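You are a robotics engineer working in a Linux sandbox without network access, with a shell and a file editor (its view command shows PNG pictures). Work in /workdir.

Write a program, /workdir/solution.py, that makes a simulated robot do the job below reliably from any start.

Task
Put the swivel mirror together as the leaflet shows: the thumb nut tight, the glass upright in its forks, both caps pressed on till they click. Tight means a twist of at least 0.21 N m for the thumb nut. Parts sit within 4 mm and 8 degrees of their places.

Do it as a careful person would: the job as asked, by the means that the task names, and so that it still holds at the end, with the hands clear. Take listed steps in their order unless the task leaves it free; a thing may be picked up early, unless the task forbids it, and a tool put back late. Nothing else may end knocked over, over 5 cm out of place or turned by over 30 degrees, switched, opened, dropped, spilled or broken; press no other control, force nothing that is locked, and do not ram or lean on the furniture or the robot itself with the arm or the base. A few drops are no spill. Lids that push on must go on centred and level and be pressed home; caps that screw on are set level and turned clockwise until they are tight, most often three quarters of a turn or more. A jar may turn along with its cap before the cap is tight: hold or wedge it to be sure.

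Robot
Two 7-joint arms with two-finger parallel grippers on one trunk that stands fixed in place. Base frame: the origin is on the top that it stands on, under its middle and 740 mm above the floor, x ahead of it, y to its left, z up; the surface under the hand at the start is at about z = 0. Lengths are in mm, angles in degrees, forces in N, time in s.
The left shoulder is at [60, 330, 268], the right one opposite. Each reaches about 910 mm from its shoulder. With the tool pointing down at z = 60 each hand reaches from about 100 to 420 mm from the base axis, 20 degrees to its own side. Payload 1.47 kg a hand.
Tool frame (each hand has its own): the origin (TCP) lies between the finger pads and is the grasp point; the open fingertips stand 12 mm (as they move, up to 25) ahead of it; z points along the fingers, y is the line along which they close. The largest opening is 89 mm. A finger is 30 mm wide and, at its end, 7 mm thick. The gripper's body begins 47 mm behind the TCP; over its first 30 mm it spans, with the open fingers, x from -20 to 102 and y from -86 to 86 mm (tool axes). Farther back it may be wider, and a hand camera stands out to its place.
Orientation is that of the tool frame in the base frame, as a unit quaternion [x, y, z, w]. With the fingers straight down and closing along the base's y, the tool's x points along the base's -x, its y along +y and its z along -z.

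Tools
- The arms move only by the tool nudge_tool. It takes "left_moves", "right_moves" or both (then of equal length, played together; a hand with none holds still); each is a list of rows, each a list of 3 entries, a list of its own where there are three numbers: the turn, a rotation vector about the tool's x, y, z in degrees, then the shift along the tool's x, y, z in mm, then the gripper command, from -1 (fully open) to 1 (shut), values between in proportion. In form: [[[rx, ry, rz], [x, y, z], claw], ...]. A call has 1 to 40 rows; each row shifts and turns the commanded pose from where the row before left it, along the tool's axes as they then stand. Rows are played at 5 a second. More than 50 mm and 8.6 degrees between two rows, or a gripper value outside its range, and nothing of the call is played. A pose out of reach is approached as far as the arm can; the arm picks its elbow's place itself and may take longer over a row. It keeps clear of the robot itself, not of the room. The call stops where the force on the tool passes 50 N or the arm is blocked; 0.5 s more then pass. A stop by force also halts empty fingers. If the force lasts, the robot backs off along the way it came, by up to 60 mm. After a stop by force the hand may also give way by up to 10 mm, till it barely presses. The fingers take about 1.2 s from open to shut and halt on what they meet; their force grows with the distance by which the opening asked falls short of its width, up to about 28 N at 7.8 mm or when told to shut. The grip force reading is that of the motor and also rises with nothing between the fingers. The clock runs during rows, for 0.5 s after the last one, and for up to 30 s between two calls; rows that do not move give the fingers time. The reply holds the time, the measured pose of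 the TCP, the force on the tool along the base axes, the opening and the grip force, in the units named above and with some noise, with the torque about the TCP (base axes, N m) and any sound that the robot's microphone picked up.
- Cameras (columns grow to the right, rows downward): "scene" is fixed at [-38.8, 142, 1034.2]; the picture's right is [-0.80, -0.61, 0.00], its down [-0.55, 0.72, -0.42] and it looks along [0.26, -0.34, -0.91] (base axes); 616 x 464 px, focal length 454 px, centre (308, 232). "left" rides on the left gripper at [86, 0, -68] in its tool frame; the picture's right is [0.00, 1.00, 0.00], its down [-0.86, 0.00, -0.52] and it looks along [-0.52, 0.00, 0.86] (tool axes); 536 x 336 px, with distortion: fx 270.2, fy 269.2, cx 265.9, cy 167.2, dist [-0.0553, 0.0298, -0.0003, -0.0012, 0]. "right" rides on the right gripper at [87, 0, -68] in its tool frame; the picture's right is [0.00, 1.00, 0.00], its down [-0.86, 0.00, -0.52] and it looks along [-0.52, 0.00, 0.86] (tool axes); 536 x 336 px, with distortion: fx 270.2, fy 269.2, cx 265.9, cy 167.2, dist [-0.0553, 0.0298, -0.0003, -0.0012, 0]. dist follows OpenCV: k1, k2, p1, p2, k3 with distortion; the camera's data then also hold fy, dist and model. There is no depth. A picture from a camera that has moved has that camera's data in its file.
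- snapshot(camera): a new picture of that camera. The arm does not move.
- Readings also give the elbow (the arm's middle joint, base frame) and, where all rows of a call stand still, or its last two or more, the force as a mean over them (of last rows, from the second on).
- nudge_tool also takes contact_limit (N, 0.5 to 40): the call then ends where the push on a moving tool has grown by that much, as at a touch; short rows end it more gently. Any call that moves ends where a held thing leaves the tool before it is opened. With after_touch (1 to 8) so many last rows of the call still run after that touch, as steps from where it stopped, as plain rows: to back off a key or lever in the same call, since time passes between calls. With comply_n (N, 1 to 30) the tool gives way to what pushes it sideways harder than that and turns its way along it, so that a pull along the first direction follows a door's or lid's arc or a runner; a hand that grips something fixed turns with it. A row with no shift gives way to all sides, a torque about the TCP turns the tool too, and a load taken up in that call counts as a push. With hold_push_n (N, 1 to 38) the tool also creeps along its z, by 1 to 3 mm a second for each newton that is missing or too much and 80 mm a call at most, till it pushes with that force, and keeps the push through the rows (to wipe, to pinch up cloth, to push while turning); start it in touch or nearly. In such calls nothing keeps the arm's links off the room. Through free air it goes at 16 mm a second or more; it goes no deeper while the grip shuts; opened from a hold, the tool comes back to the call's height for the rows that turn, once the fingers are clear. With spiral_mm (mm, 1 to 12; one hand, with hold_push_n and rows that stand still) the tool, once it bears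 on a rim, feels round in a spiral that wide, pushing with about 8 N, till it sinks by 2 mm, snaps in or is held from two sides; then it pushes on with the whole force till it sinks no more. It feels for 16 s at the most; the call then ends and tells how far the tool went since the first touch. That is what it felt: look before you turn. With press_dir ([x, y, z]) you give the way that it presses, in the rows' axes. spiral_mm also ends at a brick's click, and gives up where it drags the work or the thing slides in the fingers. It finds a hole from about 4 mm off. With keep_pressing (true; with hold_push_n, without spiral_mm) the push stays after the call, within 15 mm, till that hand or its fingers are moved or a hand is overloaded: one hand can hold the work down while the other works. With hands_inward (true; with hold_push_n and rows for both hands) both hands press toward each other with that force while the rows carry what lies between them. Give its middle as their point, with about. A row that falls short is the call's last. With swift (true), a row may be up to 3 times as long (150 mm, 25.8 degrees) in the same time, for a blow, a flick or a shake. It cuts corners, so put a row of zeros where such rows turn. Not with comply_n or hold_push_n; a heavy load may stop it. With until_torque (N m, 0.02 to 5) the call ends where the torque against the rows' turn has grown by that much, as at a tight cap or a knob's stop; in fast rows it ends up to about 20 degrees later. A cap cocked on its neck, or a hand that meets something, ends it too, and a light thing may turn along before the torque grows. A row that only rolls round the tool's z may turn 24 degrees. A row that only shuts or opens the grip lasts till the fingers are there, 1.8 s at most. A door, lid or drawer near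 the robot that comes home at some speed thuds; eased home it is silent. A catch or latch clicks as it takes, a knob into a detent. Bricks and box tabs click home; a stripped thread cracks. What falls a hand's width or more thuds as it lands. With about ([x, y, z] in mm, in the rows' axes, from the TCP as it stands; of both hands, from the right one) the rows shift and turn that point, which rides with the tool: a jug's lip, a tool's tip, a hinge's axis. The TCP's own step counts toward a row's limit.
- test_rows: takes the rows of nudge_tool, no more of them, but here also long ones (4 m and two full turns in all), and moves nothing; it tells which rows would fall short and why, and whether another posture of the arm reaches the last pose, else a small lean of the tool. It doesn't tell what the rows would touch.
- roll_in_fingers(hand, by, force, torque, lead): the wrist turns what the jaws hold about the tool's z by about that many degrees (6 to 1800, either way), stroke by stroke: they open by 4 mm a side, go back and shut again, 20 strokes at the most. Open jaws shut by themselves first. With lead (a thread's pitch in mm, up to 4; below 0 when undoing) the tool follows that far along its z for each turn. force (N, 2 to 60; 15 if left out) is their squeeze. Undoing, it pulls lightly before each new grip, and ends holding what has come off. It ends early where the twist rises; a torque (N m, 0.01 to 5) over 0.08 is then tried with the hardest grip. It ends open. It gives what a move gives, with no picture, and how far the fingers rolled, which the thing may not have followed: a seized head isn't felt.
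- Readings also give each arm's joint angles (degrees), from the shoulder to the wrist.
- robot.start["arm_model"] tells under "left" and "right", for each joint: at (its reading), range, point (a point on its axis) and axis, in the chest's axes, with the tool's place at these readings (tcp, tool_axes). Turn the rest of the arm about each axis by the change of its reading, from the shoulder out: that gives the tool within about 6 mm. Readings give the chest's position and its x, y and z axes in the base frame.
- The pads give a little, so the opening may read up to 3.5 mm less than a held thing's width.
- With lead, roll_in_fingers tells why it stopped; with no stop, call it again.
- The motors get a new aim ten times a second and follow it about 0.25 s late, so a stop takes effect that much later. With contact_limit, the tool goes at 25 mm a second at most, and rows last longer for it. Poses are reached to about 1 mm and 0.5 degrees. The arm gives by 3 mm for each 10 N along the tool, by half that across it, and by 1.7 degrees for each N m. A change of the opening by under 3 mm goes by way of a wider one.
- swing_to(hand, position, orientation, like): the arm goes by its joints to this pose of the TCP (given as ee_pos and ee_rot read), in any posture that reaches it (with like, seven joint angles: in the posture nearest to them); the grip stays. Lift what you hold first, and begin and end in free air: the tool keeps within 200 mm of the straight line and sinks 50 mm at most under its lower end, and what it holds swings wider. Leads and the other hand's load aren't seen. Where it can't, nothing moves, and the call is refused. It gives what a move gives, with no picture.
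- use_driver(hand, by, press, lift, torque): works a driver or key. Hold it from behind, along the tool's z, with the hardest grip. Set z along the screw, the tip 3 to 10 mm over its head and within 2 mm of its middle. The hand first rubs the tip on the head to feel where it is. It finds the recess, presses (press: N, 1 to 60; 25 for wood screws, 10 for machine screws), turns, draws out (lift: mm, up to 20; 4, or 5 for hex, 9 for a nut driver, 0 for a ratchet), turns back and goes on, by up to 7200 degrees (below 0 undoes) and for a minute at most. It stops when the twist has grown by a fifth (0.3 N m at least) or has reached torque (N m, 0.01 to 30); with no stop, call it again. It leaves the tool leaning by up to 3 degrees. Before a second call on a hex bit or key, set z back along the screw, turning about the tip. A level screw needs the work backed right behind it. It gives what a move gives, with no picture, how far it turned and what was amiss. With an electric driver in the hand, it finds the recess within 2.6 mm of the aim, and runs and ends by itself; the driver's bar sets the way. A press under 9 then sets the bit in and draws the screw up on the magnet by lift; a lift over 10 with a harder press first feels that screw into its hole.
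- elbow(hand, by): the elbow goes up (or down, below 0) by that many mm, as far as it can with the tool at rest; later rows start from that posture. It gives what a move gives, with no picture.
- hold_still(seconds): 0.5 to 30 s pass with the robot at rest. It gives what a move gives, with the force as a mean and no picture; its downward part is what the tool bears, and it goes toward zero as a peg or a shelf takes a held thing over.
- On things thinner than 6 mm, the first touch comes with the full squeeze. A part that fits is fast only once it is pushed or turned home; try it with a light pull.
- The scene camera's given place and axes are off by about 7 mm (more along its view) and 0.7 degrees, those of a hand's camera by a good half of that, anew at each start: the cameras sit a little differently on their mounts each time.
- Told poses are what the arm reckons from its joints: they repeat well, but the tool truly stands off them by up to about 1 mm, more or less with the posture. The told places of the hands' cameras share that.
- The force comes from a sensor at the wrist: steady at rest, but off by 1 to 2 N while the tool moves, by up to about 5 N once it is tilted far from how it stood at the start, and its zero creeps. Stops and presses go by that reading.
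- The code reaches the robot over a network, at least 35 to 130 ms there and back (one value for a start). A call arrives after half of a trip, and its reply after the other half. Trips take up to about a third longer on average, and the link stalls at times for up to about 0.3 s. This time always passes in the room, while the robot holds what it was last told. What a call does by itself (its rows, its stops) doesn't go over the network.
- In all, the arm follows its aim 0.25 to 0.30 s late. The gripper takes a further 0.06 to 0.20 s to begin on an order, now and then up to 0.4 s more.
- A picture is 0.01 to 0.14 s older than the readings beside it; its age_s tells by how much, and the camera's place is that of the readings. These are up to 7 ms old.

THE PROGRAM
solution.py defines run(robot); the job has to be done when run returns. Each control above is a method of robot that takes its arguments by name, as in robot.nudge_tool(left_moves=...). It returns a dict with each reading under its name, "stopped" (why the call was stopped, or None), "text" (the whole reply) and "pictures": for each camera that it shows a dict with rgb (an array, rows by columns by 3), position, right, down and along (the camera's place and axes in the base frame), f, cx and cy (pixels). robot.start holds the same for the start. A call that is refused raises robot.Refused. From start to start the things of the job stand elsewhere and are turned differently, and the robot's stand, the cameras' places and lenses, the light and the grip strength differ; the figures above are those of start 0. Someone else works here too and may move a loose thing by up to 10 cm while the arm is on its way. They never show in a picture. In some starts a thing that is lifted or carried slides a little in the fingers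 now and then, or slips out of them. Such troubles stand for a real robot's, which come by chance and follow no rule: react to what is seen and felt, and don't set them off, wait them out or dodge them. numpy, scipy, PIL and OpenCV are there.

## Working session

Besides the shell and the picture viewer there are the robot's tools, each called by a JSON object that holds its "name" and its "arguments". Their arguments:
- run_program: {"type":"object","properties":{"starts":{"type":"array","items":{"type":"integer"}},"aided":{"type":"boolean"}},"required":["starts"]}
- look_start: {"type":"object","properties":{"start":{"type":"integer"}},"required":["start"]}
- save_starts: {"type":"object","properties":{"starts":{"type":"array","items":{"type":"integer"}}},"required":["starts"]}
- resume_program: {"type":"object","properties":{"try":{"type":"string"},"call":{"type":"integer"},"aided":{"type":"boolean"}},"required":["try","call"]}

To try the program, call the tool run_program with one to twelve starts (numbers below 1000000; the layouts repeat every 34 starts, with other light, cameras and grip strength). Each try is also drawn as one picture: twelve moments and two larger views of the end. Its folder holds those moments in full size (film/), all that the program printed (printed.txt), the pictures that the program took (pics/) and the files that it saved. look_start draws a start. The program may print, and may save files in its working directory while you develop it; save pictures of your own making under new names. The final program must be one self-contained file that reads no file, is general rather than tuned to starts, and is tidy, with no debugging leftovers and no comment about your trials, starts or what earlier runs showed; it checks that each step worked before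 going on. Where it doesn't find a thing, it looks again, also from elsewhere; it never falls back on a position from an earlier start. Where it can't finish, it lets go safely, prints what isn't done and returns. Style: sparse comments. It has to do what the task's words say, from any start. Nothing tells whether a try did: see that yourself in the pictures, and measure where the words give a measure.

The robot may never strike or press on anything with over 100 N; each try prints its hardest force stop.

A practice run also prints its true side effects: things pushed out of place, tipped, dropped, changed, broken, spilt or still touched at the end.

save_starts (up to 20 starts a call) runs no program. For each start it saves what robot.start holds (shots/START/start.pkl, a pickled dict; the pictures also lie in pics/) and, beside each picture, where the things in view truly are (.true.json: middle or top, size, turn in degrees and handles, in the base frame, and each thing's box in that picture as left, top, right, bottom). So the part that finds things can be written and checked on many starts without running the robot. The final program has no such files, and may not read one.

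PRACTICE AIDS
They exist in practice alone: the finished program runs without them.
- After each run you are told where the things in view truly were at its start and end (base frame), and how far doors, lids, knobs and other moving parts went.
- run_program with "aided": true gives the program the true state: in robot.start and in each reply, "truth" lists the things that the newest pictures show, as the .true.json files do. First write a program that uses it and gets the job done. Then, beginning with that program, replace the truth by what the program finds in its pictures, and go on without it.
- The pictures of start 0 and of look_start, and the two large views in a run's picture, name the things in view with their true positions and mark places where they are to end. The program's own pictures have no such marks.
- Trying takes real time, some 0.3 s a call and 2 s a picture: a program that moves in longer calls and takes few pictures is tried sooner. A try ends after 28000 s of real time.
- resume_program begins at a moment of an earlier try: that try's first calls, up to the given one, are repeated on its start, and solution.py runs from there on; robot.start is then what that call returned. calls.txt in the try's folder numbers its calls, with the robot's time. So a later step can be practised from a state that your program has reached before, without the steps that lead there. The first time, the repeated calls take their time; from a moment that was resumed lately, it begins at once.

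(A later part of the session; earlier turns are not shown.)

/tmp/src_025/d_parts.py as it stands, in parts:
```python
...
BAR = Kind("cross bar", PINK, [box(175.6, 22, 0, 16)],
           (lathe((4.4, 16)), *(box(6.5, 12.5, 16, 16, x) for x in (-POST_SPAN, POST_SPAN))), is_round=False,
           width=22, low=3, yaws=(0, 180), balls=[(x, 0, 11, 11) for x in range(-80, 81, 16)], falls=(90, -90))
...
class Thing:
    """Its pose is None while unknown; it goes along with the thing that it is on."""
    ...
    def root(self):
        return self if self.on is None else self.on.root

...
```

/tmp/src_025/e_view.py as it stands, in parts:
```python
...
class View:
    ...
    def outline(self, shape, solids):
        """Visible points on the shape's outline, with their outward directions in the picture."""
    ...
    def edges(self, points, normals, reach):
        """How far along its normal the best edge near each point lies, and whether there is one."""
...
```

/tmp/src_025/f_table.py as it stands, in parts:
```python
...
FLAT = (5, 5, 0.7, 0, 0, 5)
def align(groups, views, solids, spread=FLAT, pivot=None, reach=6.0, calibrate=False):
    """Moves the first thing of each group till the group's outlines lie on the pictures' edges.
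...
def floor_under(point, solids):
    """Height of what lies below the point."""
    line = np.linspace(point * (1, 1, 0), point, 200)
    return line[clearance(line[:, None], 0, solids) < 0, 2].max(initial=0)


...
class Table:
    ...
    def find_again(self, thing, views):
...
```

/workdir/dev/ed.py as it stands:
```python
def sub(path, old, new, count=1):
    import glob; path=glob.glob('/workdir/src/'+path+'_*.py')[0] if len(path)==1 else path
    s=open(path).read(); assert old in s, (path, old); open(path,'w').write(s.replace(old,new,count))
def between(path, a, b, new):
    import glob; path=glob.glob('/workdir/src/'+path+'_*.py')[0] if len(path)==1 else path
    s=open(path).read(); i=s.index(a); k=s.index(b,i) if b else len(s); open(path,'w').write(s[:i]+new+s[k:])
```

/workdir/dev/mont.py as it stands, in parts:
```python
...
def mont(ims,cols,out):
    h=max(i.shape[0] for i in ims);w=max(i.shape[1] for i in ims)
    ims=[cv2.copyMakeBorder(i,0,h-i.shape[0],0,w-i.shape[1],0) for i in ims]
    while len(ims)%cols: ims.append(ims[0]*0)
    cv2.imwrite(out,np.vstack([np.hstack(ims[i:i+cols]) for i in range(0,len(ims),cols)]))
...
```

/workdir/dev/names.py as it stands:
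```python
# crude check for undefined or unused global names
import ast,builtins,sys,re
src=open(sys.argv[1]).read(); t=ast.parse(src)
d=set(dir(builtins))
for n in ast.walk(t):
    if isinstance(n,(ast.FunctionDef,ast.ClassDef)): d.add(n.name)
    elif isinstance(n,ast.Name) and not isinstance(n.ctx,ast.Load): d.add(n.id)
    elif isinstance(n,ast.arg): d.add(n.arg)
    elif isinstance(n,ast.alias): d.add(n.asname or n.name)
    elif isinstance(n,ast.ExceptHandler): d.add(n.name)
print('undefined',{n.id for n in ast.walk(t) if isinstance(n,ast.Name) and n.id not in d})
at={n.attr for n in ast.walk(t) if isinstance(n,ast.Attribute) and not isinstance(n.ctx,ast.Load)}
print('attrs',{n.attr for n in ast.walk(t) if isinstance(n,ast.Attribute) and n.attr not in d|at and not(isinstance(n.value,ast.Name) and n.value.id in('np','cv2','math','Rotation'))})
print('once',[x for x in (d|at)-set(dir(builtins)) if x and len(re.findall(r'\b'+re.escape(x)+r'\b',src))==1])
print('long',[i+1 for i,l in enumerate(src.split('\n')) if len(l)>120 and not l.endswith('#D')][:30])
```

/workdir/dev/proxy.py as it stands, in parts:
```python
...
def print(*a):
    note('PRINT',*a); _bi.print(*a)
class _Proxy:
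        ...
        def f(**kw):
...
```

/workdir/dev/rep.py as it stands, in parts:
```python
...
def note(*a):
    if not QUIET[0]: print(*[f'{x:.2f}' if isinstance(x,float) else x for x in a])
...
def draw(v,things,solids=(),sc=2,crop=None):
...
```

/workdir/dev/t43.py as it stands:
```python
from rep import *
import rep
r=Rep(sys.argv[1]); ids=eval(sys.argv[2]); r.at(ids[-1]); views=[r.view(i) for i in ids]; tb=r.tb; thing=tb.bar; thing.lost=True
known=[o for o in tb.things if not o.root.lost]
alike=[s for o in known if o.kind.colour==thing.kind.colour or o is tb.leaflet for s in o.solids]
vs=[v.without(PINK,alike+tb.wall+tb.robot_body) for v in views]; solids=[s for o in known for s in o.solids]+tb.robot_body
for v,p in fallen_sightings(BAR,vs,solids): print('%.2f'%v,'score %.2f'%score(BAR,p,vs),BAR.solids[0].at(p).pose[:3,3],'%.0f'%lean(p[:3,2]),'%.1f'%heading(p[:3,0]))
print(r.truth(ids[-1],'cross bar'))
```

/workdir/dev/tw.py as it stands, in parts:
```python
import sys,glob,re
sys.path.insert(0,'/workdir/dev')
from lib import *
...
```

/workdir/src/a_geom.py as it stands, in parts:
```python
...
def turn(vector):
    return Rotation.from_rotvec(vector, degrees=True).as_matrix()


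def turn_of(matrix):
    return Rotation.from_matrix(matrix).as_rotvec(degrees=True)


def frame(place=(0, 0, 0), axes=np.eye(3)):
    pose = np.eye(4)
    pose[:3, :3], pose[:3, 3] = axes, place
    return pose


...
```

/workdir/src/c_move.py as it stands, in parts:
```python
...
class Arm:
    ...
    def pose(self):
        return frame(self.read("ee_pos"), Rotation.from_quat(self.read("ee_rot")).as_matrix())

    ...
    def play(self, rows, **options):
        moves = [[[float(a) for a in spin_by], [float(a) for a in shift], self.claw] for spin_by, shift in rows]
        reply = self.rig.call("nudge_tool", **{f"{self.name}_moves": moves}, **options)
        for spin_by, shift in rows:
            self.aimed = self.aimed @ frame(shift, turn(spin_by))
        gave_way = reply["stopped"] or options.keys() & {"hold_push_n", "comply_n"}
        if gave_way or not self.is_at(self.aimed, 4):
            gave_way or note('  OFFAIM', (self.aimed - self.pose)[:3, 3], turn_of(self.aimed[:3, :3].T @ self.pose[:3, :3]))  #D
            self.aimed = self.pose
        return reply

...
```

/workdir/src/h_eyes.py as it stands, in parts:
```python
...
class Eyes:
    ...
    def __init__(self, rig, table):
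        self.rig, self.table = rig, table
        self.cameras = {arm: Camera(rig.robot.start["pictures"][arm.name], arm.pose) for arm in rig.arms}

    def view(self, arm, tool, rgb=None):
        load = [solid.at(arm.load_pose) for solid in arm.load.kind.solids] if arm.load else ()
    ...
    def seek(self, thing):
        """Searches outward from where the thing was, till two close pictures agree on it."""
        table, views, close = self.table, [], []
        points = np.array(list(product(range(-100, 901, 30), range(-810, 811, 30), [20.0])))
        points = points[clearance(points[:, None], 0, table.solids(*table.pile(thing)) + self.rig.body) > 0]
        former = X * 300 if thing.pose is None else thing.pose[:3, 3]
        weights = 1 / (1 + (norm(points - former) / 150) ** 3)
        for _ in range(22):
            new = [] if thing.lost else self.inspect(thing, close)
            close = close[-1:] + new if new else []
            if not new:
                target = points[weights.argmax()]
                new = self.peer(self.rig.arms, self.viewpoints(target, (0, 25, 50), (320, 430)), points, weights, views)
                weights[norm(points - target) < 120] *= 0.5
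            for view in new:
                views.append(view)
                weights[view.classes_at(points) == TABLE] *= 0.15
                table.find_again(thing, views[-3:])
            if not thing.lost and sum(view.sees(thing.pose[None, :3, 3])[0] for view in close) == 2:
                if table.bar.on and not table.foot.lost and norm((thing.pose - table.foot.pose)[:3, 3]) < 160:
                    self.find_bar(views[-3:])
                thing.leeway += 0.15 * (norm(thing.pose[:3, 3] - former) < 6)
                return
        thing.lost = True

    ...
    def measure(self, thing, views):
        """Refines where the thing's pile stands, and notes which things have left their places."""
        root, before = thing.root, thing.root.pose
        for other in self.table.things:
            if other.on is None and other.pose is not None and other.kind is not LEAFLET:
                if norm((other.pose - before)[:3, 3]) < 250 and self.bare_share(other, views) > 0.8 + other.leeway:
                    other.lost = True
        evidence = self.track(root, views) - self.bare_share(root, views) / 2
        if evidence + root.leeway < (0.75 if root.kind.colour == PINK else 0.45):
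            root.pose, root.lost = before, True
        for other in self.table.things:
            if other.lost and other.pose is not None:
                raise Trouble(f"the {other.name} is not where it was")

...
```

View /workdir/view/m.png

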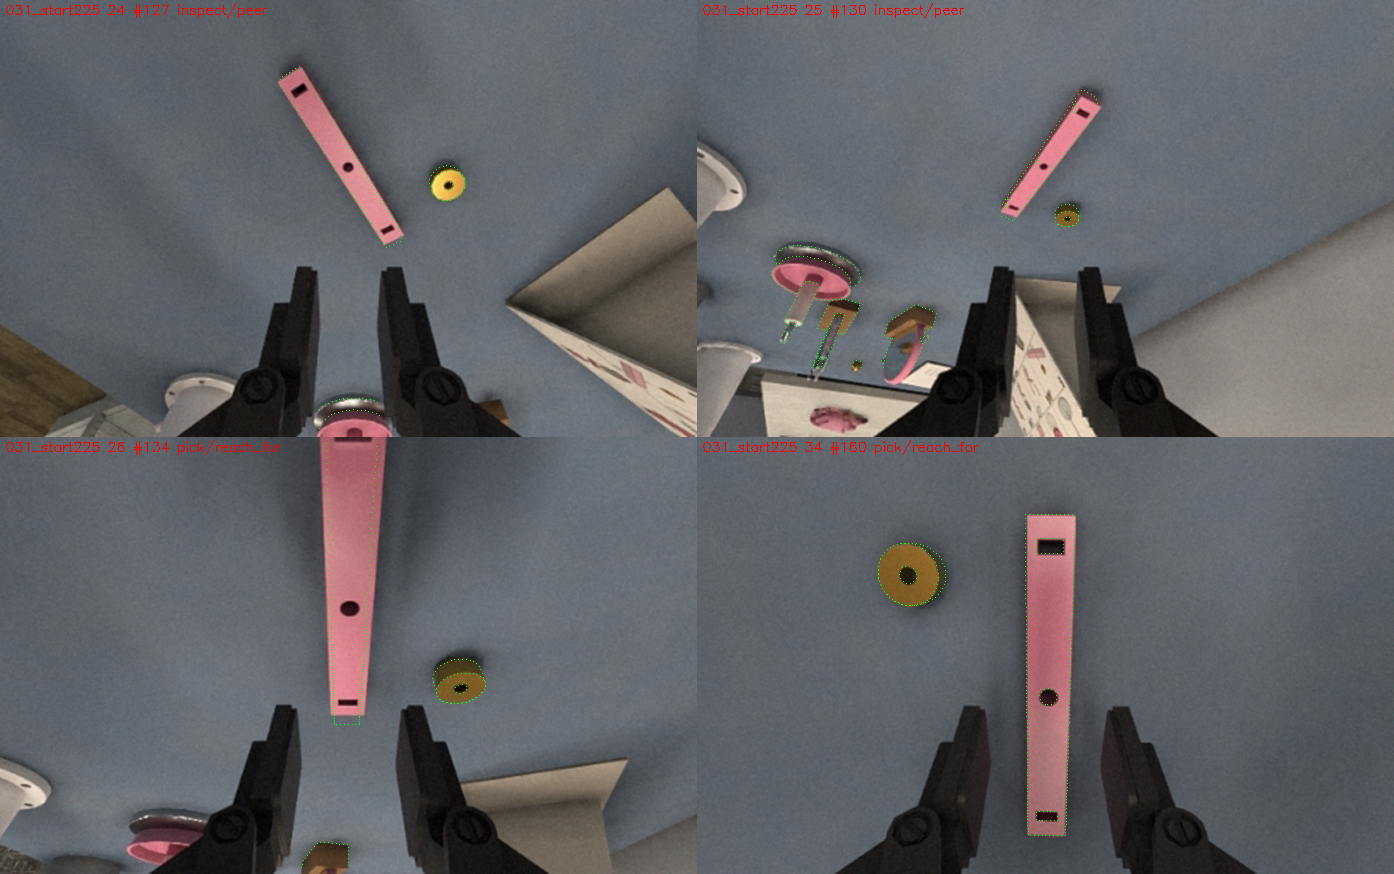

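```bash
cd /workdir && cat >> dev/t43.py <<'E'
p=frame((411.5,549.5,0),turn(Z*90.8)); part=Thing(BAR,local=p)
for reach in (10,4): print(align([[part]],vs,solids,FLAT,None,reach),part.pose[:3,3])
print(floor_under(np.array([411.5,549.5,8]),solids),[(o.name,o.pose[:3,3]) for o in known])
for v in vs: part.pose=p; print(align([[part]],[v],solids,FLAT,None,4),part.pose[:3,3])
E
OMP_NUM_THREADS=1 python3 dev/t43.py 031_start225 "[23,24,25]" | tail -7
```

```text
[{'name': 'cross bar', 'centre': [412.0, 550.0, 8.0], 'size': [176.0, 22.0, 16.0], 'yaw': -89.0, 'tilt': 0, 'foot_top_z': [0.0, 16.0]}]
0.7183462532299741 [411.55 549.41  -0.39]
0.7493540051679587 [411.46 549.51  -0.19]
0.0 [('foot', array([216.04, 187.85,  -0.33])), ('post holder', array([261.54,  23.53,  -0.  ])), ('glass holder', array([387.71,  75.57,  -0.  ])), ('leaflet', array([645.29, 148.24,   0.  ])), ('dish', array([216.04, 187.85,  17.67])), ('sleeve', array([216.04, 187.85,  35.67])), ('thumb nut', array([479.79, 489.85,  -0.  ])), ('post', array([259.24,  -8.39,   3.  ])), ('post', array([263.83,  55.45,   3.  ])), ('glass', array([387.71,  75.57,   4.  ])), ('cap', array([ 335.56, -261.9 ,   -0.  ])), ('cap', array([426.83, -72.22,  -0.  ]))]
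0.640625 [411.36 549.36  -0.29]
0.5238095238095238 [411.99 548.84  -0.45]
0.9636363636363636 [411.75 549.82  -0.17]
```

```bash
cd /workdir && cat >> dev/t43.py <<'E'
ims=[]
for v in vs:
    part.pose=p; im=draw(v,[part],sc=4,crop=760)
    for sh in part.shapes:
        P,N=v.outline(sh,solids+part.solids)
        if len(P): o,f=v.edges(P,N,4); print(len(P),f.mean().round(2),np.round(o[::3],1))
    ims.append(im)
mont(ims,3,'view/m.png')
E
OMP_NUM_THREADS=1 python3 dev/t43.py 031_start225 "[23,24,25]" | tail -16
```

```text
0.0 [('foot', array([216.04, 187.85,  -0.33])), ('post holder', array([261.54,  23.53,  -0.  ])), ('glass holder', array([387.71,  75.57,  -0.  ])), ('leaflet', array([645.29, 148.24,   0.  ])), ('dish', array([216.04, 187.85,  17.67])), ('sleeve', array([216.04, 187.85,  35.67])), ('thumb nut', array([479.79, 489.85,  -0.  ])), ('post', array([259.24,  -8.39,   3.  ])), ('post', array([263.83,  55.45,   3.  ])), ('glass', array([387.71,  75.57,   4.  ])), ('cap', array([ 335.56, -261.9 ,   -0.  ])), ('cap', array([426.83, -72.22,  -0.  ]))]
0.640625 [411.36 549.36  -0.29]
0.5238095238095238 [411.99 548.84  -0.45]
0.9636363636363636 [411.75 549.82  -0.17]
103 1.0 [-0.1 -0.1  0.2  0.2  0.2  0.1  0.1 -0.   0.1  0.1  0.1  0.2  0.1  0.   0.1  0.3  0.1  0.  -0.3 -0.4 -2.8 -2.7 -2.9 -2.8 -2.8 -2.6 -2.6 -2.7 -2.4 -2.5 -2.6 -2.6 -2.4 -2.4 -2.8]
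7 1.0 [-0.2 -0.  -0.1]
9 1.0 [-0.2 -0.2 -0.3]
11 1.0 [ 0.4  0.2 -0.5 -0.3]
116 1.0 [-0.1  0.   0.1  0.2  0.2  0.3  0.   0.1  0.3  0.3  0.1  0.1 -0.1 -0.  -0.   0.1  0.   0.4 -0.1 -0.5 -0.2 -0.9 -2.6 -2.6 -2.4 -2.6 -2.2 -2.6 -2.5 -2.4 -2.4 -2.4 -2.1 -2.  -2.1 -2.2 -2.  -2.  -1.5]
8 1.0 [-0.  -0.4  0.2]
10 1.0 [-0.3  4.   0.  -0.2]
13 1.0 [-0.3 -0.2  0.1 -0.2 -0.3]
87 1.0 [-0.   0.3 -0.1  0.3 -0.4  0.1  0.1  0.2 -0.  -0.1  0.   0.3 -0.3 -0.2 -3.1 -3.5 -3.7 -3.5 -3.6 -3.8 -4.  -3.9 -0.1 -4.2 -0.4 -0.5 -0.1  0.1  0.5]
6 1.0 [-0.  -0.4]
7 1.0 [-0.1 -0.2  0.2]
10 1.0 [-0.5 -0.4 -0.2  0.3]
```

View /workdir/view/m.png

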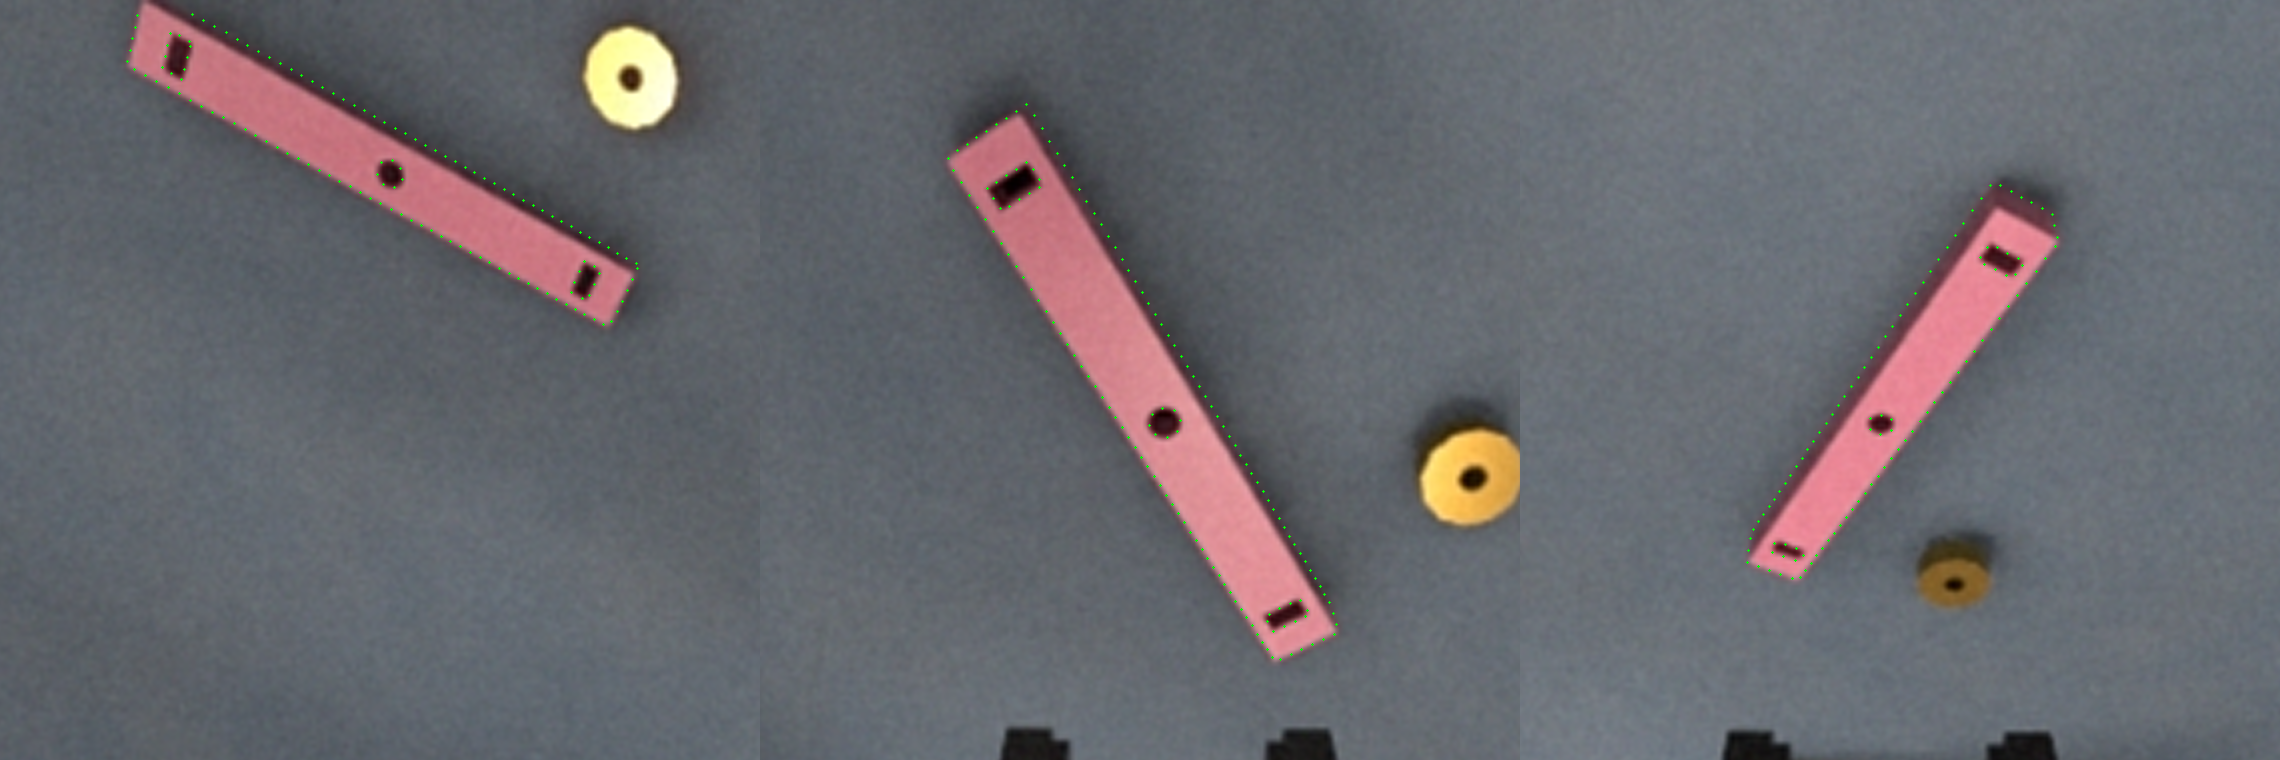

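```bash
cd /workdir && sed -i '/^p=frame((411.5/,$d' dev/t43.py; for k in "[26]" "[26,28]" "[26,28,29]" "[30,31,32]"; do echo $k; OMP_NUM_THREADS=1 python3 dev/t43.py 031_start225 $k | sort -r | sed -n 2,6p; done
```

```text
[26]
0.98 score 0.92 [411.24 549.58   7.57] 0 90.8
0.98 score 0.92 [411.24 549.58   7.57] 0 90.8
0.94 score 0.92 [411.22 549.46   7.36] 0 90.8
0.61 score 0.70 [413.39 559.01  11.03] 90 90.8
0.59 score 0.70 [413.4  559.02  11.05] 90 90.8
[26,28]
0.89 score 0.92 [411.23 549.58   7.59] 0 90.8
0.89 score 0.92 [411.23 549.58   7.58] 0 90.8
0.88 score 0.92 [410.77 549.56   7.61] 4 90.8
0.87 score 0.92 [410.77 549.56   7.6 ] 4 90.8
0.57 score 0.72 [408.68 549.09  10.46] 90 90.8
[26,28,29]
0.91 score 0.93 [411.24 549.86   7.95] 0 90.8
0.91 score 0.93 [410.78 549.86   8.27] 4 90.8
0.91 score 0.93 [410.77 550.22   8.53] 4 90.8
0.90 score 0.93 [411.24 549.86   7.94] 0 90.8
0.55 score 0.75 [413.59 549.52  10.87] 90 90.8
[30,31,32]
0.87 score 0.92 [411.   549.67   8.07] 4 90.8
0.86 score 0.92 [411.   549.7    8.07] 4 90.8
0.85 score 0.93 [411.47 549.48   7.57] 0 90.8
0.85 score 0.93 [411.47 549.46   7.55] 0 90.8
0.59 score 0.73 [413.98 549.4   12.56] 90 90.9
```

```bash
cd /workdir && cat > /tmp/e.py <<'E'
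import sys; sys.path.insert(0,'/workdir/dev')
from ed import *
sub('h','''for arm in rig.arms}
''','''for arm in rig.arms}
        self.clues = {}     # for a part, the close picture that didn't agree with it
''')
sub('h','''        table, views, close = self.table, [], []
''','''        table, views, close = self.table, self.clues.pop(thing, []), []
        if views:
            table.find_again(thing, views)
''')
sub('h','''            root.pose, root.lost = before, True
''','''            root.pose, root.lost = before, True
            if root in self.table.parts:
                self.clues[root] = views[-1:]
''')
sub('c','''            gave_way or note('  OFFAIM', (self.aimed - self.pose)[:3, 3], turn_of(self.aimed[:3, :3].T @ self.pose[:3, :3]))  #D
''','')
E
python3 /tmp/e.py; grep -n -A4 "^#11[7-9] \|^#12[01] " runs/031_start225/trace.txt | cut -c1-260 | head -12
```

```text
168:#117 228/478 nudge l back_out/rise/line  [401.9, 590.8, 86.7] F [0.2, -0.4, -0.8] T [0.06, 0.04, -0.01] op 22.10 23.90 
169:#118 229/480 swing l travel/follow/swing dq 0 q [-28, -5, -10, 130, -1, 55, 68] [401.4, 590.8, 186.0] F [-0.1, -0.2, -0.9] T [0.01, -0.01, 0.0] op 22.10 23.40 
170:#119 231/484 swing l follow/swing/swing dq 11 q [1, -27, -4, 146, 0, 61, 6] [390.0, 345.2, 209.5] F [0.7, -0.5, -0.6] T [0.04, 0.11, -0.01] op 0.00 17.80 STOP stopped (left hand): the held thing left the tool heard: thud
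171-PRINT the cross bar slipped out of the left hand
172:#120 232/485 nudge l back_out/open_to/stay  [390.2, 347.2, 209.4] F [-0.1, -0.4, -0.4] T [0.05, -0.02, 0.0] op 22.10 0.10 
173-  OFFAIM [ 11.84 243.37 -22.93] [-1.63 -1.32 95.28]
174:#121 233/486 nudge l back_out/rise/line  [390.4, 347.2, 210.3] F [0.0, -0.4, -0.4] T [0.06, -0.01, 0.0] op 22.10 0.00 
175-#122 235/489 swing l travel/follow/swing dq 0 q [-10, -17, 0, 114, 0, 83, 20] [443.4, 395.8, 351.9] F [0.0, -0.3, 0.0] T [0.04, -0.02, -0.01] op 22.10 0.10 
176-#123 236/490 hold_ l peer/look/come_to_rest  [442.8, 395.5, 350.9] F [-0.1, -0.3, -0.3] T [0.03, -0.01, 0.0] op 22.10 0.00 
177-#124 SNAP 23 left locate/seek/peer/look
178-found again cross bar [410.43 549.79  11.15] 0.91/90 0.91/90 0.87/90 0.86/90 0.75/0 0.75/0
```

```bash
cd /workdir && ls && cat dev/build.sh && dev/build.sh final && python3 dev/names.py solution.py; wc -l solution.py; grep -n "note(\|keep(\|#D" solution.py | head
```

```text
__pycache__
dev
pics
runs
shots
solution.py
src
start0
view
#!/bin/bash
cd /workdir
if [ "$1" = final ]; then cat src/[a-i]_*.py | grep -v '#D$' > solution.py; else cat src/[a-i]_*.py dev/proxy.py > solution.py; fi
python3 -m py_compile solution.py && wc -l solution.py
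2132 solution.py
undefined set()
attrs {'snapshot', 'eigh', 'as_matrix', 'fromkeys', 'append', 'pop', 'get', 'join', 'T', 'as_rotvec', 'Refused', 'add', 'mean', 'argmin', 'transpose', 'setter', 'svd', 'insert', 'reduce', 'search', 'astype', 'tolist', 'argmax', 'reshape', 'as_quat'}
once []
long []
2132 solution.py
```

```bash
cd /workdir && sed -n 1,560p solution.py
```

```text
"""Assembles the swivel mirror: dish, sleeve, cross bar, thumb nut, posts, glass, caps."""
import math
import re
from contextlib import contextmanager, suppress
from copy import copy
from dataclasses import dataclass, replace
from functools import cached_property, partial
from itertools import product

import cv2
import numpy as np
from scipy.sparse.csgraph import dijkstra
from scipy.spatial.transform import Rotation

HANDS = ("left", "right")
X, Y, Z = np.eye(3)


class Trouble(Exception):
    """A step did not work; it may be tried again."""
    weight = 1


class Missing(Trouble):
    """A whole search hasn't turned a thing up."""
    weight = 6


class NoWay(Trouble):
    """An arm can't get to where it is wanted; nothing was touched."""
    weight = 0.5


# ---------------------------------------------------------------- geometry

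def norm(v):
    return np.linalg.norm(v, axis=-1)


def unit(v):
    return v / np.maximum(norm(v), 1e-9)[..., None]


def turn(vector):
    return Rotation.from_rotvec(vector, degrees=True).as_matrix()


def turn_of(matrix):
    return Rotation.from_matrix(matrix).as_rotvec(degrees=True)


def frame(place=(0, 0, 0), axes=np.eye(3)):
    pose = np.eye(4)
    pose[:3, :3], pose[:3, 3] = axes, place
    return pose


def spin(vector):
    return frame(axes=turn(vector))


def inv(pose):
    return np.linalg.inv(pose)


def carry(pose, points):
    return np.asarray(points, float) @ pose[:3, :3].T + pose[:3, 3]


def raised(pose, by):
    return frame(Z * by) @ pose


def heading(v):
    return math.degrees(math.atan2(v[1], v[0]))


def lean(v):
    """Angle between a unit vector and the vertical."""
    return math.degrees(math.acos(np.clip(v[2], -1, 1)))


def wrap(angle, period=360.0):
    return (angle + period / 2) % period - period / 2


@dataclass(eq=False)
class Solid:
    """A box, or a body of revolution about its own z."""
    pose: np.ndarray
    half: tuple
    is_round: bool
    corners: np.ndarray
    outlined: bool = True

    def at(self, pose):
        return type(self)(pose @ self.pose, self.half, self.is_round, carry(pose, self.corners), self.outlined)

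    def distance(self, points):
        p = np.abs((points - self.pose[:3, 3]) @ self.pose[:3, :3])
        if self.is_round:
            gaps = [np.hypot(p[..., 0], p[..., 1]) - self.half[0], p[..., 2] - self.half[2]]
        else:
            gaps = [p[..., i] - self.half[i] for i in range(3)]
        return np.sqrt(sum(np.maximum(g, 0) ** 2 for g in gaps)) + np.minimum(np.maximum.reduce(gaps), 0)

    def hides(self, points, eye):
        """Which of the lines from the points to the eye pass through it."""
        start = (points - self.pose[:3, 3]) @ self.pose[:3, :3]
        way = (eye - points) @ self.pose[:3, :3] + 1e-9
        half = np.array(self.half) - 0.2
        middle, span = -start / way, half / np.abs(way)
        if self.is_round:
            square = (way[:, :2] ** 2).sum(1, keepdims=True)
            middle[:, :2] = -(start * way)[:, :2].sum(1, keepdims=True) / square
            inside = half[0] ** 2 - ((start + middle * way)[:, :2] ** 2).sum(1, keepdims=True)
            span[:, :2] = np.sqrt(np.maximum(inside, 0) / square)
        return np.maximum((middle - span).max(1), 0) < np.minimum((middle + span).min(1), 1)


def box(length, width, z0, z1, x=0.0, y=0.0):
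    middle, half = (x, y, (z0 + z1) / 2), (length / 2, width / 2, (z1 - z0) / 2)
    return Solid(frame(middle), half, False, middle + np.array(list(product((-1, 1), repeat=3))) * half)


def lathe(*profile, shape=Solid):
    """A convex body of revolution from (radius, height) pairs."""
    radii, heights = np.array(profile, float).T
    angles = np.linspace(0, 2 * math.pi, 48, endpoint=False)
    corners = np.vstack([np.c_[r * np.cos(angles), r * np.sin(angles), np.full(48, z)] for r, z in profile])
    return shape(frame(Z * (heights.min() + heights.max()) / 2), (radii.max(), radii.max(), np.ptp(heights) / 2),
                 True, corners)


def drum(radius, z0, z1, x=0.0, y=0.0):
    return lathe((radius, z0), (radius, z1)).at(frame((x, y, 0)))


def wall(yaw, distance):
    return box(600, 4000, 0, 1500, distance + 300).at(spin(Z * yaw))


def clearance(centres, radii, solids):
    """Least gap between the balls (..., n, 3) and the solids."""
    gap = np.full(centres.shape[:-2], 999.0)
    for solid in solids:
        gap = np.minimum(gap, (solid.distance(centres) - radii).min(-1))
    return gap


def ball_gap(centres, radii, others, other_radii):
    square = ((centres ** 2).sum(-1)[..., :, None] + (others ** 2).sum(-1)[..., None, :]
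              - 2 * centres @ np.swapaxes(others, -1, -2))
    return (np.sqrt(np.maximum(square, 0)) - radii[:, None] - other_radii).min((-1, -2))


# ---------------------------------------------------------------- the robot's shape

FULL_OPENING = 89.0
ELBOW_ROOM = 148.0      # no wall stands nearer to a shoulder
MAST = [drum(48, 0, 100), box(170, 54, 85, 118, x=-28),
        drum(22, 0, 900).at(frame((-8, 0, 110), turn(Y * -14)))]


def tip_reach(opening):
    """How far the fingertips stand ahead of the TCP."""
    return float(np.interp(opening, (0, 20, 44, 66, 89), (23.6, 24.0, 22.5, 18.5, 11.0)))


def pad_pose(opening):
    return frame(Z * (tip_reach(opening) - 8))


def hand_balls(opening):
    """The gripper with its camera as balls (x, y, z, radius) in the tool frame."""
    tip, pad = tip_reach(opening), opening / 2
    balls = []
    for side in (-1, 1):
        for x in (-11.5, 0, 11.5):
            balls += [(x, side * (pad + 3.5), tip - back, 3.8) for back in (3.3, 12, 22)]
        for x in (-8, 8):
            balls += [(x, side * (pad + 8), tip - back, 8) for back in (24, 38, 52)]
        balls += [(0, side * (pad + 24), tip - 68, 20), (0, side * (pad / 2 + 38), -75, 24),
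                  (0, side * 15, -68, 21), (0, side * 22, -108, 37)]
    balls += [(0, 0, -145, 44), (94, 0, -80, 23), (72, 0, -106, 9), (55, 0, -120, 9), (-48, 0, -103, 30)]
    return np.array(balls, float)


class Chain:
    """Kinematics of one arm; postures are in degrees and come in batches."""

    def __init__(self, model, chest):
        self.zero = np.array(model["at"], float)
        self.low, self.high = np.array(model["range"], float).T
        self.points = carry(chest, model["point"])
        self.axes = unit(np.array(model["axis"], float) @ chest[:3, :3].T)
        axes = Rotation.from_matrix(np.array(model["tool_axes"], float).T).as_matrix()
        self.tool = chest @ frame(model["tcp"], axes)
        self.shoulder = self.points[0]
        self.sense = np.sign(self.axes[0, 2])
        self.cross = np.cross(np.eye(3), self.axes[:, None, :])

    def forward(self, postures):
        angles = np.radians(np.atleast_2d(postures) - self.zero)
        sin, cos = np.sin(angles)[..., None, None], np.cos(angles)[..., None, None]
        steps = np.eye(3) + sin * self.cross + (1 - cos) * (self.cross @ self.cross)
        rot, shift = np.tile(np.eye(3), (len(angles), 1, 1)), np.zeros((len(angles), 3))
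        points, axes = [], []
        for i in range(7):
            points.append(rot @ self.points[i] + shift)
            axes.append(rot @ self.axes[i])
            rot = rot @ steps[:, i]
            shift = points[-1] - rot @ self.points[i]
        tools = np.tile(np.eye(4), (len(angles), 1, 1))
        tools[:, :3, :3], tools[:, :3, 3] = rot, shift
        return tools @ self.tool, np.stack(points, 1), np.stack(axes, 1)

    def jacobian(self, postures):
        tools, points, axes = self.forward(postures)
        return tools, np.concatenate([np.cross(axes, tools[:, None, :3, 3] - points) / 300, axes], 2)

    def shakiness(self, postures):
        """Nearness, 0 to 1, to where a bent arm's axes line up; there its control may start to swing."""
        least = np.linalg.svd(self.jacobian(postures)[1], compute_uv=False)[:, -1]
        return np.clip((0.12 - least) / 0.07, 0, 1) * (postures[:, 3] > 70)

    def solve(self, goals, seeds, rounds=25, margin=3.0):
        """Postures near the seeds that reach the goals, and which of them do."""
        q = np.array(np.atleast_2d(seeds), float)
        goals = np.broadcast_to(goals, (len(q), 4, 4))
        todo = np.arange(len(q))
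        for _ in range(rounds):
            tools, jac = self.jacobian(q[todo])
            twist = Rotation.from_matrix(goals[todo, :3, :3] @ tools[:, :3, :3].transpose(0, 2, 1)).as_rotvec()
            error = np.hstack([(goals[todo, :3, 3] - tools[:, :3, 3]) / 300, twist])
            short = norm(error) > 4e-4
            todo, jac, error = todo[short], jac[short], error[short]
            if not len(todo):
                break
            damping = (1e-5 + 0.03 * norm(error) ** 2)[:, None, None] * np.eye(6)
            step = np.degrees(jac @ np.linalg.solve(jac.transpose(0, 2, 1) @ jac + damping, error[..., None]))[..., 0]
            q[todo] += step * np.minimum(1, 35 / np.abs(step).max(1, keepdims=True))
            q[:, :6] = np.clip(q[:, :6], self.low[:6] + margin, self.high[:6] - margin)
        q[:, 6] = wrap(q[:, 6])
        reached = (q[:, 6] > self.low[6] + margin) & (q[:, 6] < self.high[6] - margin)
        reached[todo] = False
        return q, reached

    def elbow_up(self, goals):
        """Seed postures with the arm in the upright plane through the wrist."""
        way = goals[:, :3, 3] - 247 * goals[:, :3, 2] - self.shoulder
        bend = np.clip(np.hypot(way[:, 0], way[:, 1]) / 700, 0.3, 1)
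        q = np.zeros((len(goals), 7))
        q[:, 0] = self.sense * np.degrees(np.arctan2(way[:, 1], way[:, 0]))
        q[:, 1], q[:, 3] = 130 * bend - 75, 215 - 150 * bend
        q[:, 5] = 180 - q[:, 1] - q[:, 3]
        tools, _, axes = self.forward(q)
        have, want = tools[:, :3, 1], goals[:, :3, 1]
        q[:, 6] = np.degrees(np.arctan2((np.cross(have, want) * axes[:, 6]).sum(1), (have * want).sum(1)))
        return q

    def link_balls(self, postures):
        """Tool poses, and the arm's links as balls from the shoulder out."""
        tools, p, a = self.forward(postures)
        a = self.sense * a
        shoulder, elbow, wrist, flange = p[:, 1], p[:, 3], p[:, 4], p[:, 6]
        upper, fore, ahead = unit(p[:, 2] - shoulder), a[:, 4], tools[:, :3, 2]
        crook = wrist - 265 * fore
        balls = [(shoulder, 56), (shoulder + 72 * a[:, 1], 52),
                 (shoulder + 72 * a[:, 1] + 60 * upper, 48), (shoulder + 55 * a[:, 1] + 115 * upper, 50),
                 (shoulder + 125 * upper, 52), (shoulder + 190 * upper, 50), (shoulder + 245 * upper, 50),
                 (elbow, 56), (elbow - 72 * a[:, 3], 50), ((elbow + crook) / 2 - 80 * a[:, 3], 40),
                 (crook - 55 * a[:, 3], 48), (crook, 50), (wrist - 205 * fore, 46), (wrist - 150 * fore, 46),
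                 (wrist - 105 * fore - 45 * a[:, 5], 36), (wrist - 55 * fore - 62 * a[:, 5], 38),
                 (wrist - 55 * a[:, 5], 44), (wrist - 15 * a[:, 5], 44), (wrist + 25 * a[:, 5], 46),
                 (flange - 105 * ahead, 50), (flange - 50 * ahead, 44)]
        return tools, np.stack([b[0] for b in balls], 1), np.array([b[1] for b in balls], float)

    def shoulder_sweep(self):
        x, y, z = self.shoulder
        return drum(140, z - 60, z + 180, x, y)

    def column(self):
        x, y, z = self.shoulder
        return [drum(64, 0, 12, x, y), drum(48, 0, z, x, y), drum(60, z - 50, z + 56, x, y),
                box(50, 50, 15, 60, x - 65, y)]


# ---------------------------------------------------------------- moving

CRUISE = 135.0      # long moves pass over all loose parts, wherever they stand


def aim(yaw, tilt=0.0):
    """Tool axes with the camera on the side of yaw and the fingers tipped that way by tilt."""
    return turn(Z * yaw) @ turn(Y * -tilt) @ np.diag([1.0, -1.0, -1.0])


def sweep(stops, step):
    """Postures along the straight ways between the stops."""
    return np.vstack([np.linspace(a, b, int(np.abs(b - a).max() / step) + 2) for a, b in zip(stops, stops[1:])])


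class Arm:
    def __init__(self, rig, name):
        start = rig.robot.start
        self.rig, self.name = rig, name
        self.chain = Chain(start["arm_model"][name], frame(start["chest position"], np.array(start["chest axes"]).T))
        self.side = np.sign(self.chain.shoulder[1])
        self.claw = -1.0
        self.load = None
        self.load_pose = None
        self.first_seen = None      # the load's pose as the camera saw it before the lift
        self.load_bias = None       # how the camera misjudges that pose
        self.aimed = self.pose
        self.way_out = None         # height and opening that free the hand from its work
        self.shunned = []           # postures that gave trouble

    def read(self, what):
        return np.array(self.rig.state[f"{self.name}_{what}"], float)

    @property
    def pose(self):
        return frame(self.read("ee_pos"), Rotation.from_quat(self.read("ee_rot")).as_matrix())

    @property
    def posture(self):
        return self.read("joint angles")

    @property
    def opening(self):
        return float(self.read("opening"))

    @property
    def roll(self):
        """The last joint's angle, growing with turns about the tool's z."""
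        return self.chain.sense * self.posture[6]

    @property
    def other(self):
        return next(arm for arm in self.rig.arms if arm is not self)

    def is_at(self, goal, leeway):
        return norm((self.pose - goal)[:3, 3] / leeway) < 1 and norm(turn_of(goal[:3, :3].T @ self.pose[:3, :3])) < 4

    def tool_balls(self, opening=None, part=None, part_pose=None):
        if opening is None:
            opening, part, part_pose = self.opening, self.load, self.load_pose
        balls = hand_balls(opening)
        if part is None:
            return balls
        held = np.array(part.kind.balls, float)
        return np.vstack([balls, np.c_[carry(part_pose, held[:, :3]), held[:, 3]]])

    def balls(self, postures, tool_balls):
        tools, centres, radii = self.chain.link_balls(postures)
        ends = tool_balls[:, :3] @ tools[:, :3, :3].transpose(0, 2, 1) + tools[:, None, :3, 3]
        return np.concatenate([centres, ends], 1), np.r_[radii, tool_balls[:, 3]]

    def room(self, postures, tool_balls, solids, mind_other=False):
        """Least gap to the table, the solids and the robot itself, for each posture."""
        centres, radii = self.balls(postures, tool_balls)
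        gaps = [(centres[..., 2] - radii).min(1) * 4 + 4,
                clearance(centres[:, 5:], radii[5:], solids),
                clearance(centres[:, 5:], radii[5:], MAST + self.other.chain.column()) - 6,
                clearance(centres[:, 10:], radii[10:], self.chain.column()) - 18,
                ball_gap(centres[:, 13:], radii[13:], centres[:, :6], radii[:6])]
        if mind_other:
            others, other_radii = self.other.balls(self.other.posture, self.other.tool_balls())
            gaps.append(ball_gap(centres, radii, others[:, 1:], other_radii[1:]) - 12)
        return np.minimum.reduce(gaps)

    def strain(self, postures):
        """A cost for postures near a limit, stretched, shaky or with the elbow swung out."""
        spare = np.minimum(postures - self.chain.low, self.chain.high - postures)
        return ((np.maximum(0, 1 - spare / [25, 20, 20, 10, 20, 20, 30]) ** 2).sum(1) * 4
                + np.maximum(0, 1 - (postures[:, 3] - 23) / 35) ** 2 * 6 + self.chain.shakiness(postures) ** 2 * 20
                + (np.abs(postures[:, 2]) + np.abs(postures[:, 4])) / 150 + np.abs(postures[:, 6]) / 600)

    def crowding(self, postures, tool_balls):
        """A cost for postures that hem the other arm in, or so near a column that the robot may balk."""
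        centres, radii = self.balls(postures, tool_balls)
        columns = [solid for arm in self.rig.arms for solid in arm.chain.column()[1:3]]
        return (10 * (clearance(centres, radii, [self.other.chain.shoulder_sweep()]) < 5)
                + np.clip(40 - clearance(centres[:, 10:], radii[10:], columns), 0, 14))

    def rate(self, goals, lift, tool_balls, solids):
        """For each goal: the cost of working at it and up to lift above it, and the posture up there."""
        goals = np.array(goals)
        costs, tops = np.full(len(goals), np.inf), np.zeros((len(goals), 7))
        ends = tool_balls[:, :3] @ goals[:, :3, :3].transpose(0, 2, 1) + goals[:, None, :3, 3]
        open_goals = ((clearance(ends, tool_balls[:, 3], solids + MAST) > 1)
                      & (norm(goals[:, :3, 3] - 247 * goals[:, :3, 2] - self.chain.shoulder) < 730))
        for swivel in (0, 40, -40, 85, -85):
            which = np.flatnonzero(open_goals & (costs > 3))
            if not len(which):
                break
            q = self.chain.elbow_up(goals[which]) + swivel * np.array([-0.8, 0, 1, 0, 0, 0, 0])
            cost = np.zeros(len(which))
            for height in np.linspace(0, lift, 3):
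                new, reached = self.chain.solve(raised(goals[which], height), q)
                reached &= (np.abs(new - q).max(1) < 50) | (height == 0)
                which, q, cost = which[reached], new[reached], cost[reached]
                if not len(which):
                    break
                gap = self.room(q, tool_balls, solids)
                effort = self.strain(q) + self.crowding(q, tool_balls) + 30 / np.clip(gap, 1, 30)
                cost = np.maximum(cost, np.where(gap > 1, effort, np.inf))
            else:
                for posture in self.shunned:
                    apart = np.abs(raised(goals[which], lift) - self.chain.forward(posture)[0]) / (0.4, 0.4, 0.4, 80)
                    cost += 3 * (np.abs(q - posture)[:, :4].max(1) < 25) + 4 * (apart.max((1, 2)) < 1)
                better = cost < costs[which]
                costs[which[better]], tops[which[better]] = cost[better], q[better]
        return costs, tops

    def roll_range(self, solids):
        """How far the open hand can roll either way from here."""
        ends = []
        for end in (-165, 165):
            rolls = np.linspace(self.roll, end, 60)
            postures = np.c_[np.tile(self.posture[:6], (60, 1)), self.chain.sense * rolls]
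            room = self.room(postures, hand_balls(45), solids, True)
            ends.append(rolls[np.cumprod(room >= min(10, room[0])).sum() - 1])
        return ends

    def play(self, rows, **options):
        moves = [[[float(a) for a in spin_by], [float(a) for a in shift], self.claw] for spin_by, shift in rows]
        reply = self.rig.call("nudge_tool", **{f"{self.name}_moves": moves}, **options)
        for spin_by, shift in rows:
            self.aimed = self.aimed @ frame(shift, turn(spin_by))
        gave_way = reply["stopped"] or options.keys() & {"hold_push_n", "comply_n"}
        if gave_way or not self.is_at(self.aimed, 4):
            self.aimed = self.pose
        return reply

    def line(self, goal, step=25.0, **options):
        """Moves the tool straight to the goal, step mm to a row."""
        pose = self.aimed
        twist, way = turn_of(pose[:3, :3].T @ goal[:3, :3]), goal[:3, 3] - pose[:3, 3]
        count = int(np.clip(math.ceil(max(norm(way) / step, norm(twist) / 7)), 1, 40))
        rows = [(twist / count, way / count @ pose[:3, :3] @ turn(twist * i / count)) for i in range(count)]
        return self.play(rows, **options)

    def trace(self, poses):
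        """Takes the tool through closely spaced poses."""
        rows, pose = [], self.aimed
        for count, goal in enumerate(poses, 1):
            step = inv(pose) @ goal
            if norm(step[:3, 3]) > 22 or norm(turn_of(step[:3, :3])) > 6 or count == len(poses):
                rows.append((turn_of(step[:3, :3]), step[:3, 3]))
                pose = goal
        for first in range(0, len(rows), 40):
            reply = self.play(rows[first:first + 40])
            if reply["stopped"]:
                break
        return reply

    def rise(self, by, step=25.0, **options):
        return self.line(raised(self.aimed, by), step, **options)

    def above(self, place):
        """How far the load is above the place."""
        return (self.pose @ self.load_pose - place)[2, 3]

    def ease(self, place, heights=(14, 8, 4, 0)):
        """Brings the load to the place in stages, making up for what the joints fall short; False at a touch."""
        offset = np.zeros(3)
        for height in heights:
            stage = raised(place, height)
            if self.line(frame(offset) @ stage @ inv(self.load_pose), 8, contact_limit=6)["stopped"]:
                return False
            offset += (stage - self.pose @ self.load_pose)[:3, 3]
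        return True

    def push(self, force, rows, **options):
        self.stay(rows, hold_push_n=force, press_dir=(-self.pose[2, :3]).tolist(), **options)

    def resists(self, way):
        """Whether what the hand holds stays put under a light pull that way."""
        start = self.pose
        held = bool(self.line(frame(way * 5) @ self.aimed, 0.6, contact_limit=3)["stopped"])
        self.line(start, 2)
        return held

    def stay(self, rows=1, **options):
        return self.play([(np.zeros(3), np.zeros(3))] * rows, **options)

    def come_to_rest(self):
        before = self.pose
        self.rig.settle()
        if norm((self.pose - before)[:3, 3]) > 4:
            self.shunned.append(self.posture)
            raise Trouble(f"the {self.name} arm doesn't come to rest")

    def open_to(self, opening):
        self.claw = float(np.clip(1 - 2 * opening / FULL_OPENING, -1, 1))
        return self.stay()

    def back_out(self):
        """Goes straight up from the work; an empty hand lets go first."""
        if self.way_out:
            height, opening = self.way_out
            if self.load is None:
                self.open_to(opening)
            self.rise(max(height - self.pose[2, 3], 1), 10)
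            self.way_out = None

    @cached_property
    def stations(self):
        """Easy postures all round the shoulder, with the tool pointing down."""
        goals = np.array([frame(self.chain.shoulder * (1, 1, 0) + turn(Z * way) @ (out, 0, height), aim(way))
                          for way in self.chain.sense * np.arange(-120, 76, 15)
                          for out in (260, 350, 450) for height in (240, 350, 470)])
        postures, reached = self.chain.solve(goals, self.chain.elbow_up(goals))
        return postures[reached]

    def route(self, goal, solids, mind_other=True):
        """Postures from the present one to the goal, with clear ways between them; None if there are none."""
        ends, tool_balls = np.array([self.posture, goal]), self.tool_balls()
        tools = self.chain.forward(ends)[0]
        end_room = self.room(ends, tool_balls, solids, mind_other)
        if end_room[1] < 0:
            return None

        def lowest(poses):
            return (poses[:, 2, :3] @ tool_balls[:, :3].T - tool_balls[:, 3]).min(1) + poses[:, 2, 3]

        def clear(postures):
            poses = self.chain.forward(postures)[0]
            away = poses[:, None, :3, 3] - tools[:, :3, 3]
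            floor = np.minimum(CRUISE, (lowest(tools) - 40 + norm(away[..., :2])).min(1))
            wanted = np.minimum(18, (np.minimum(end_room - 1, end_room * 0.7) + norm(away) * 0.07).min(1))
            return (lowest(poses) > floor) & (self.room(postures, tool_balls, solids, mind_other) > wanted)

        lifted = np.array([raised(tool, by) for by in (50, 100, 160, 250) for tool in tools])
        lifts, reached = self.chain.solve(lifted, np.tile(ends, (4, 1)))
        stops = np.vstack([lifts[reached], self.stations + np.eye(7)[6] * ends[:, 6].mean()])
        stops = np.vstack([ends, stops[clear(stops) & (self.chain.shakiness(stops) < 0.7)]])
        lengths = 12 + norm((stops[:, None] - stops) * (1, 1, 0.8, 0.8, 0.4, 0.4, 0.1))
        if self.load:
            lengths += 0.3 * np.maximum(lowest(self.chain.forward(stops)[0]) - CRUISE - 40, 0)
        checked = set()
        for _ in range(600):
            before = dijkstra(lengths, indices=0, return_predecessors=True)[1]
            path = [1]
            while path[0] > 0:
                path.insert(0, before[path[0]])
            if path[0] < 0:
                return None
            for a, b in zip(path, path[1:]):
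                if (a, b) not in checked and not clear(sweep(stops[[a, b]], 1.5)).all():
                    lengths[a, b] = lengths[b, a] = np.inf
                    # Ways like the blocked one are likely blocked too.
                    lengths[a] += norm(stops - stops[b]) < 40
                    lengths[:, b] += norm(stops - stops[a]) < 40
                    break
                checked.add((a, b))
            else:
                return stops[path]
```

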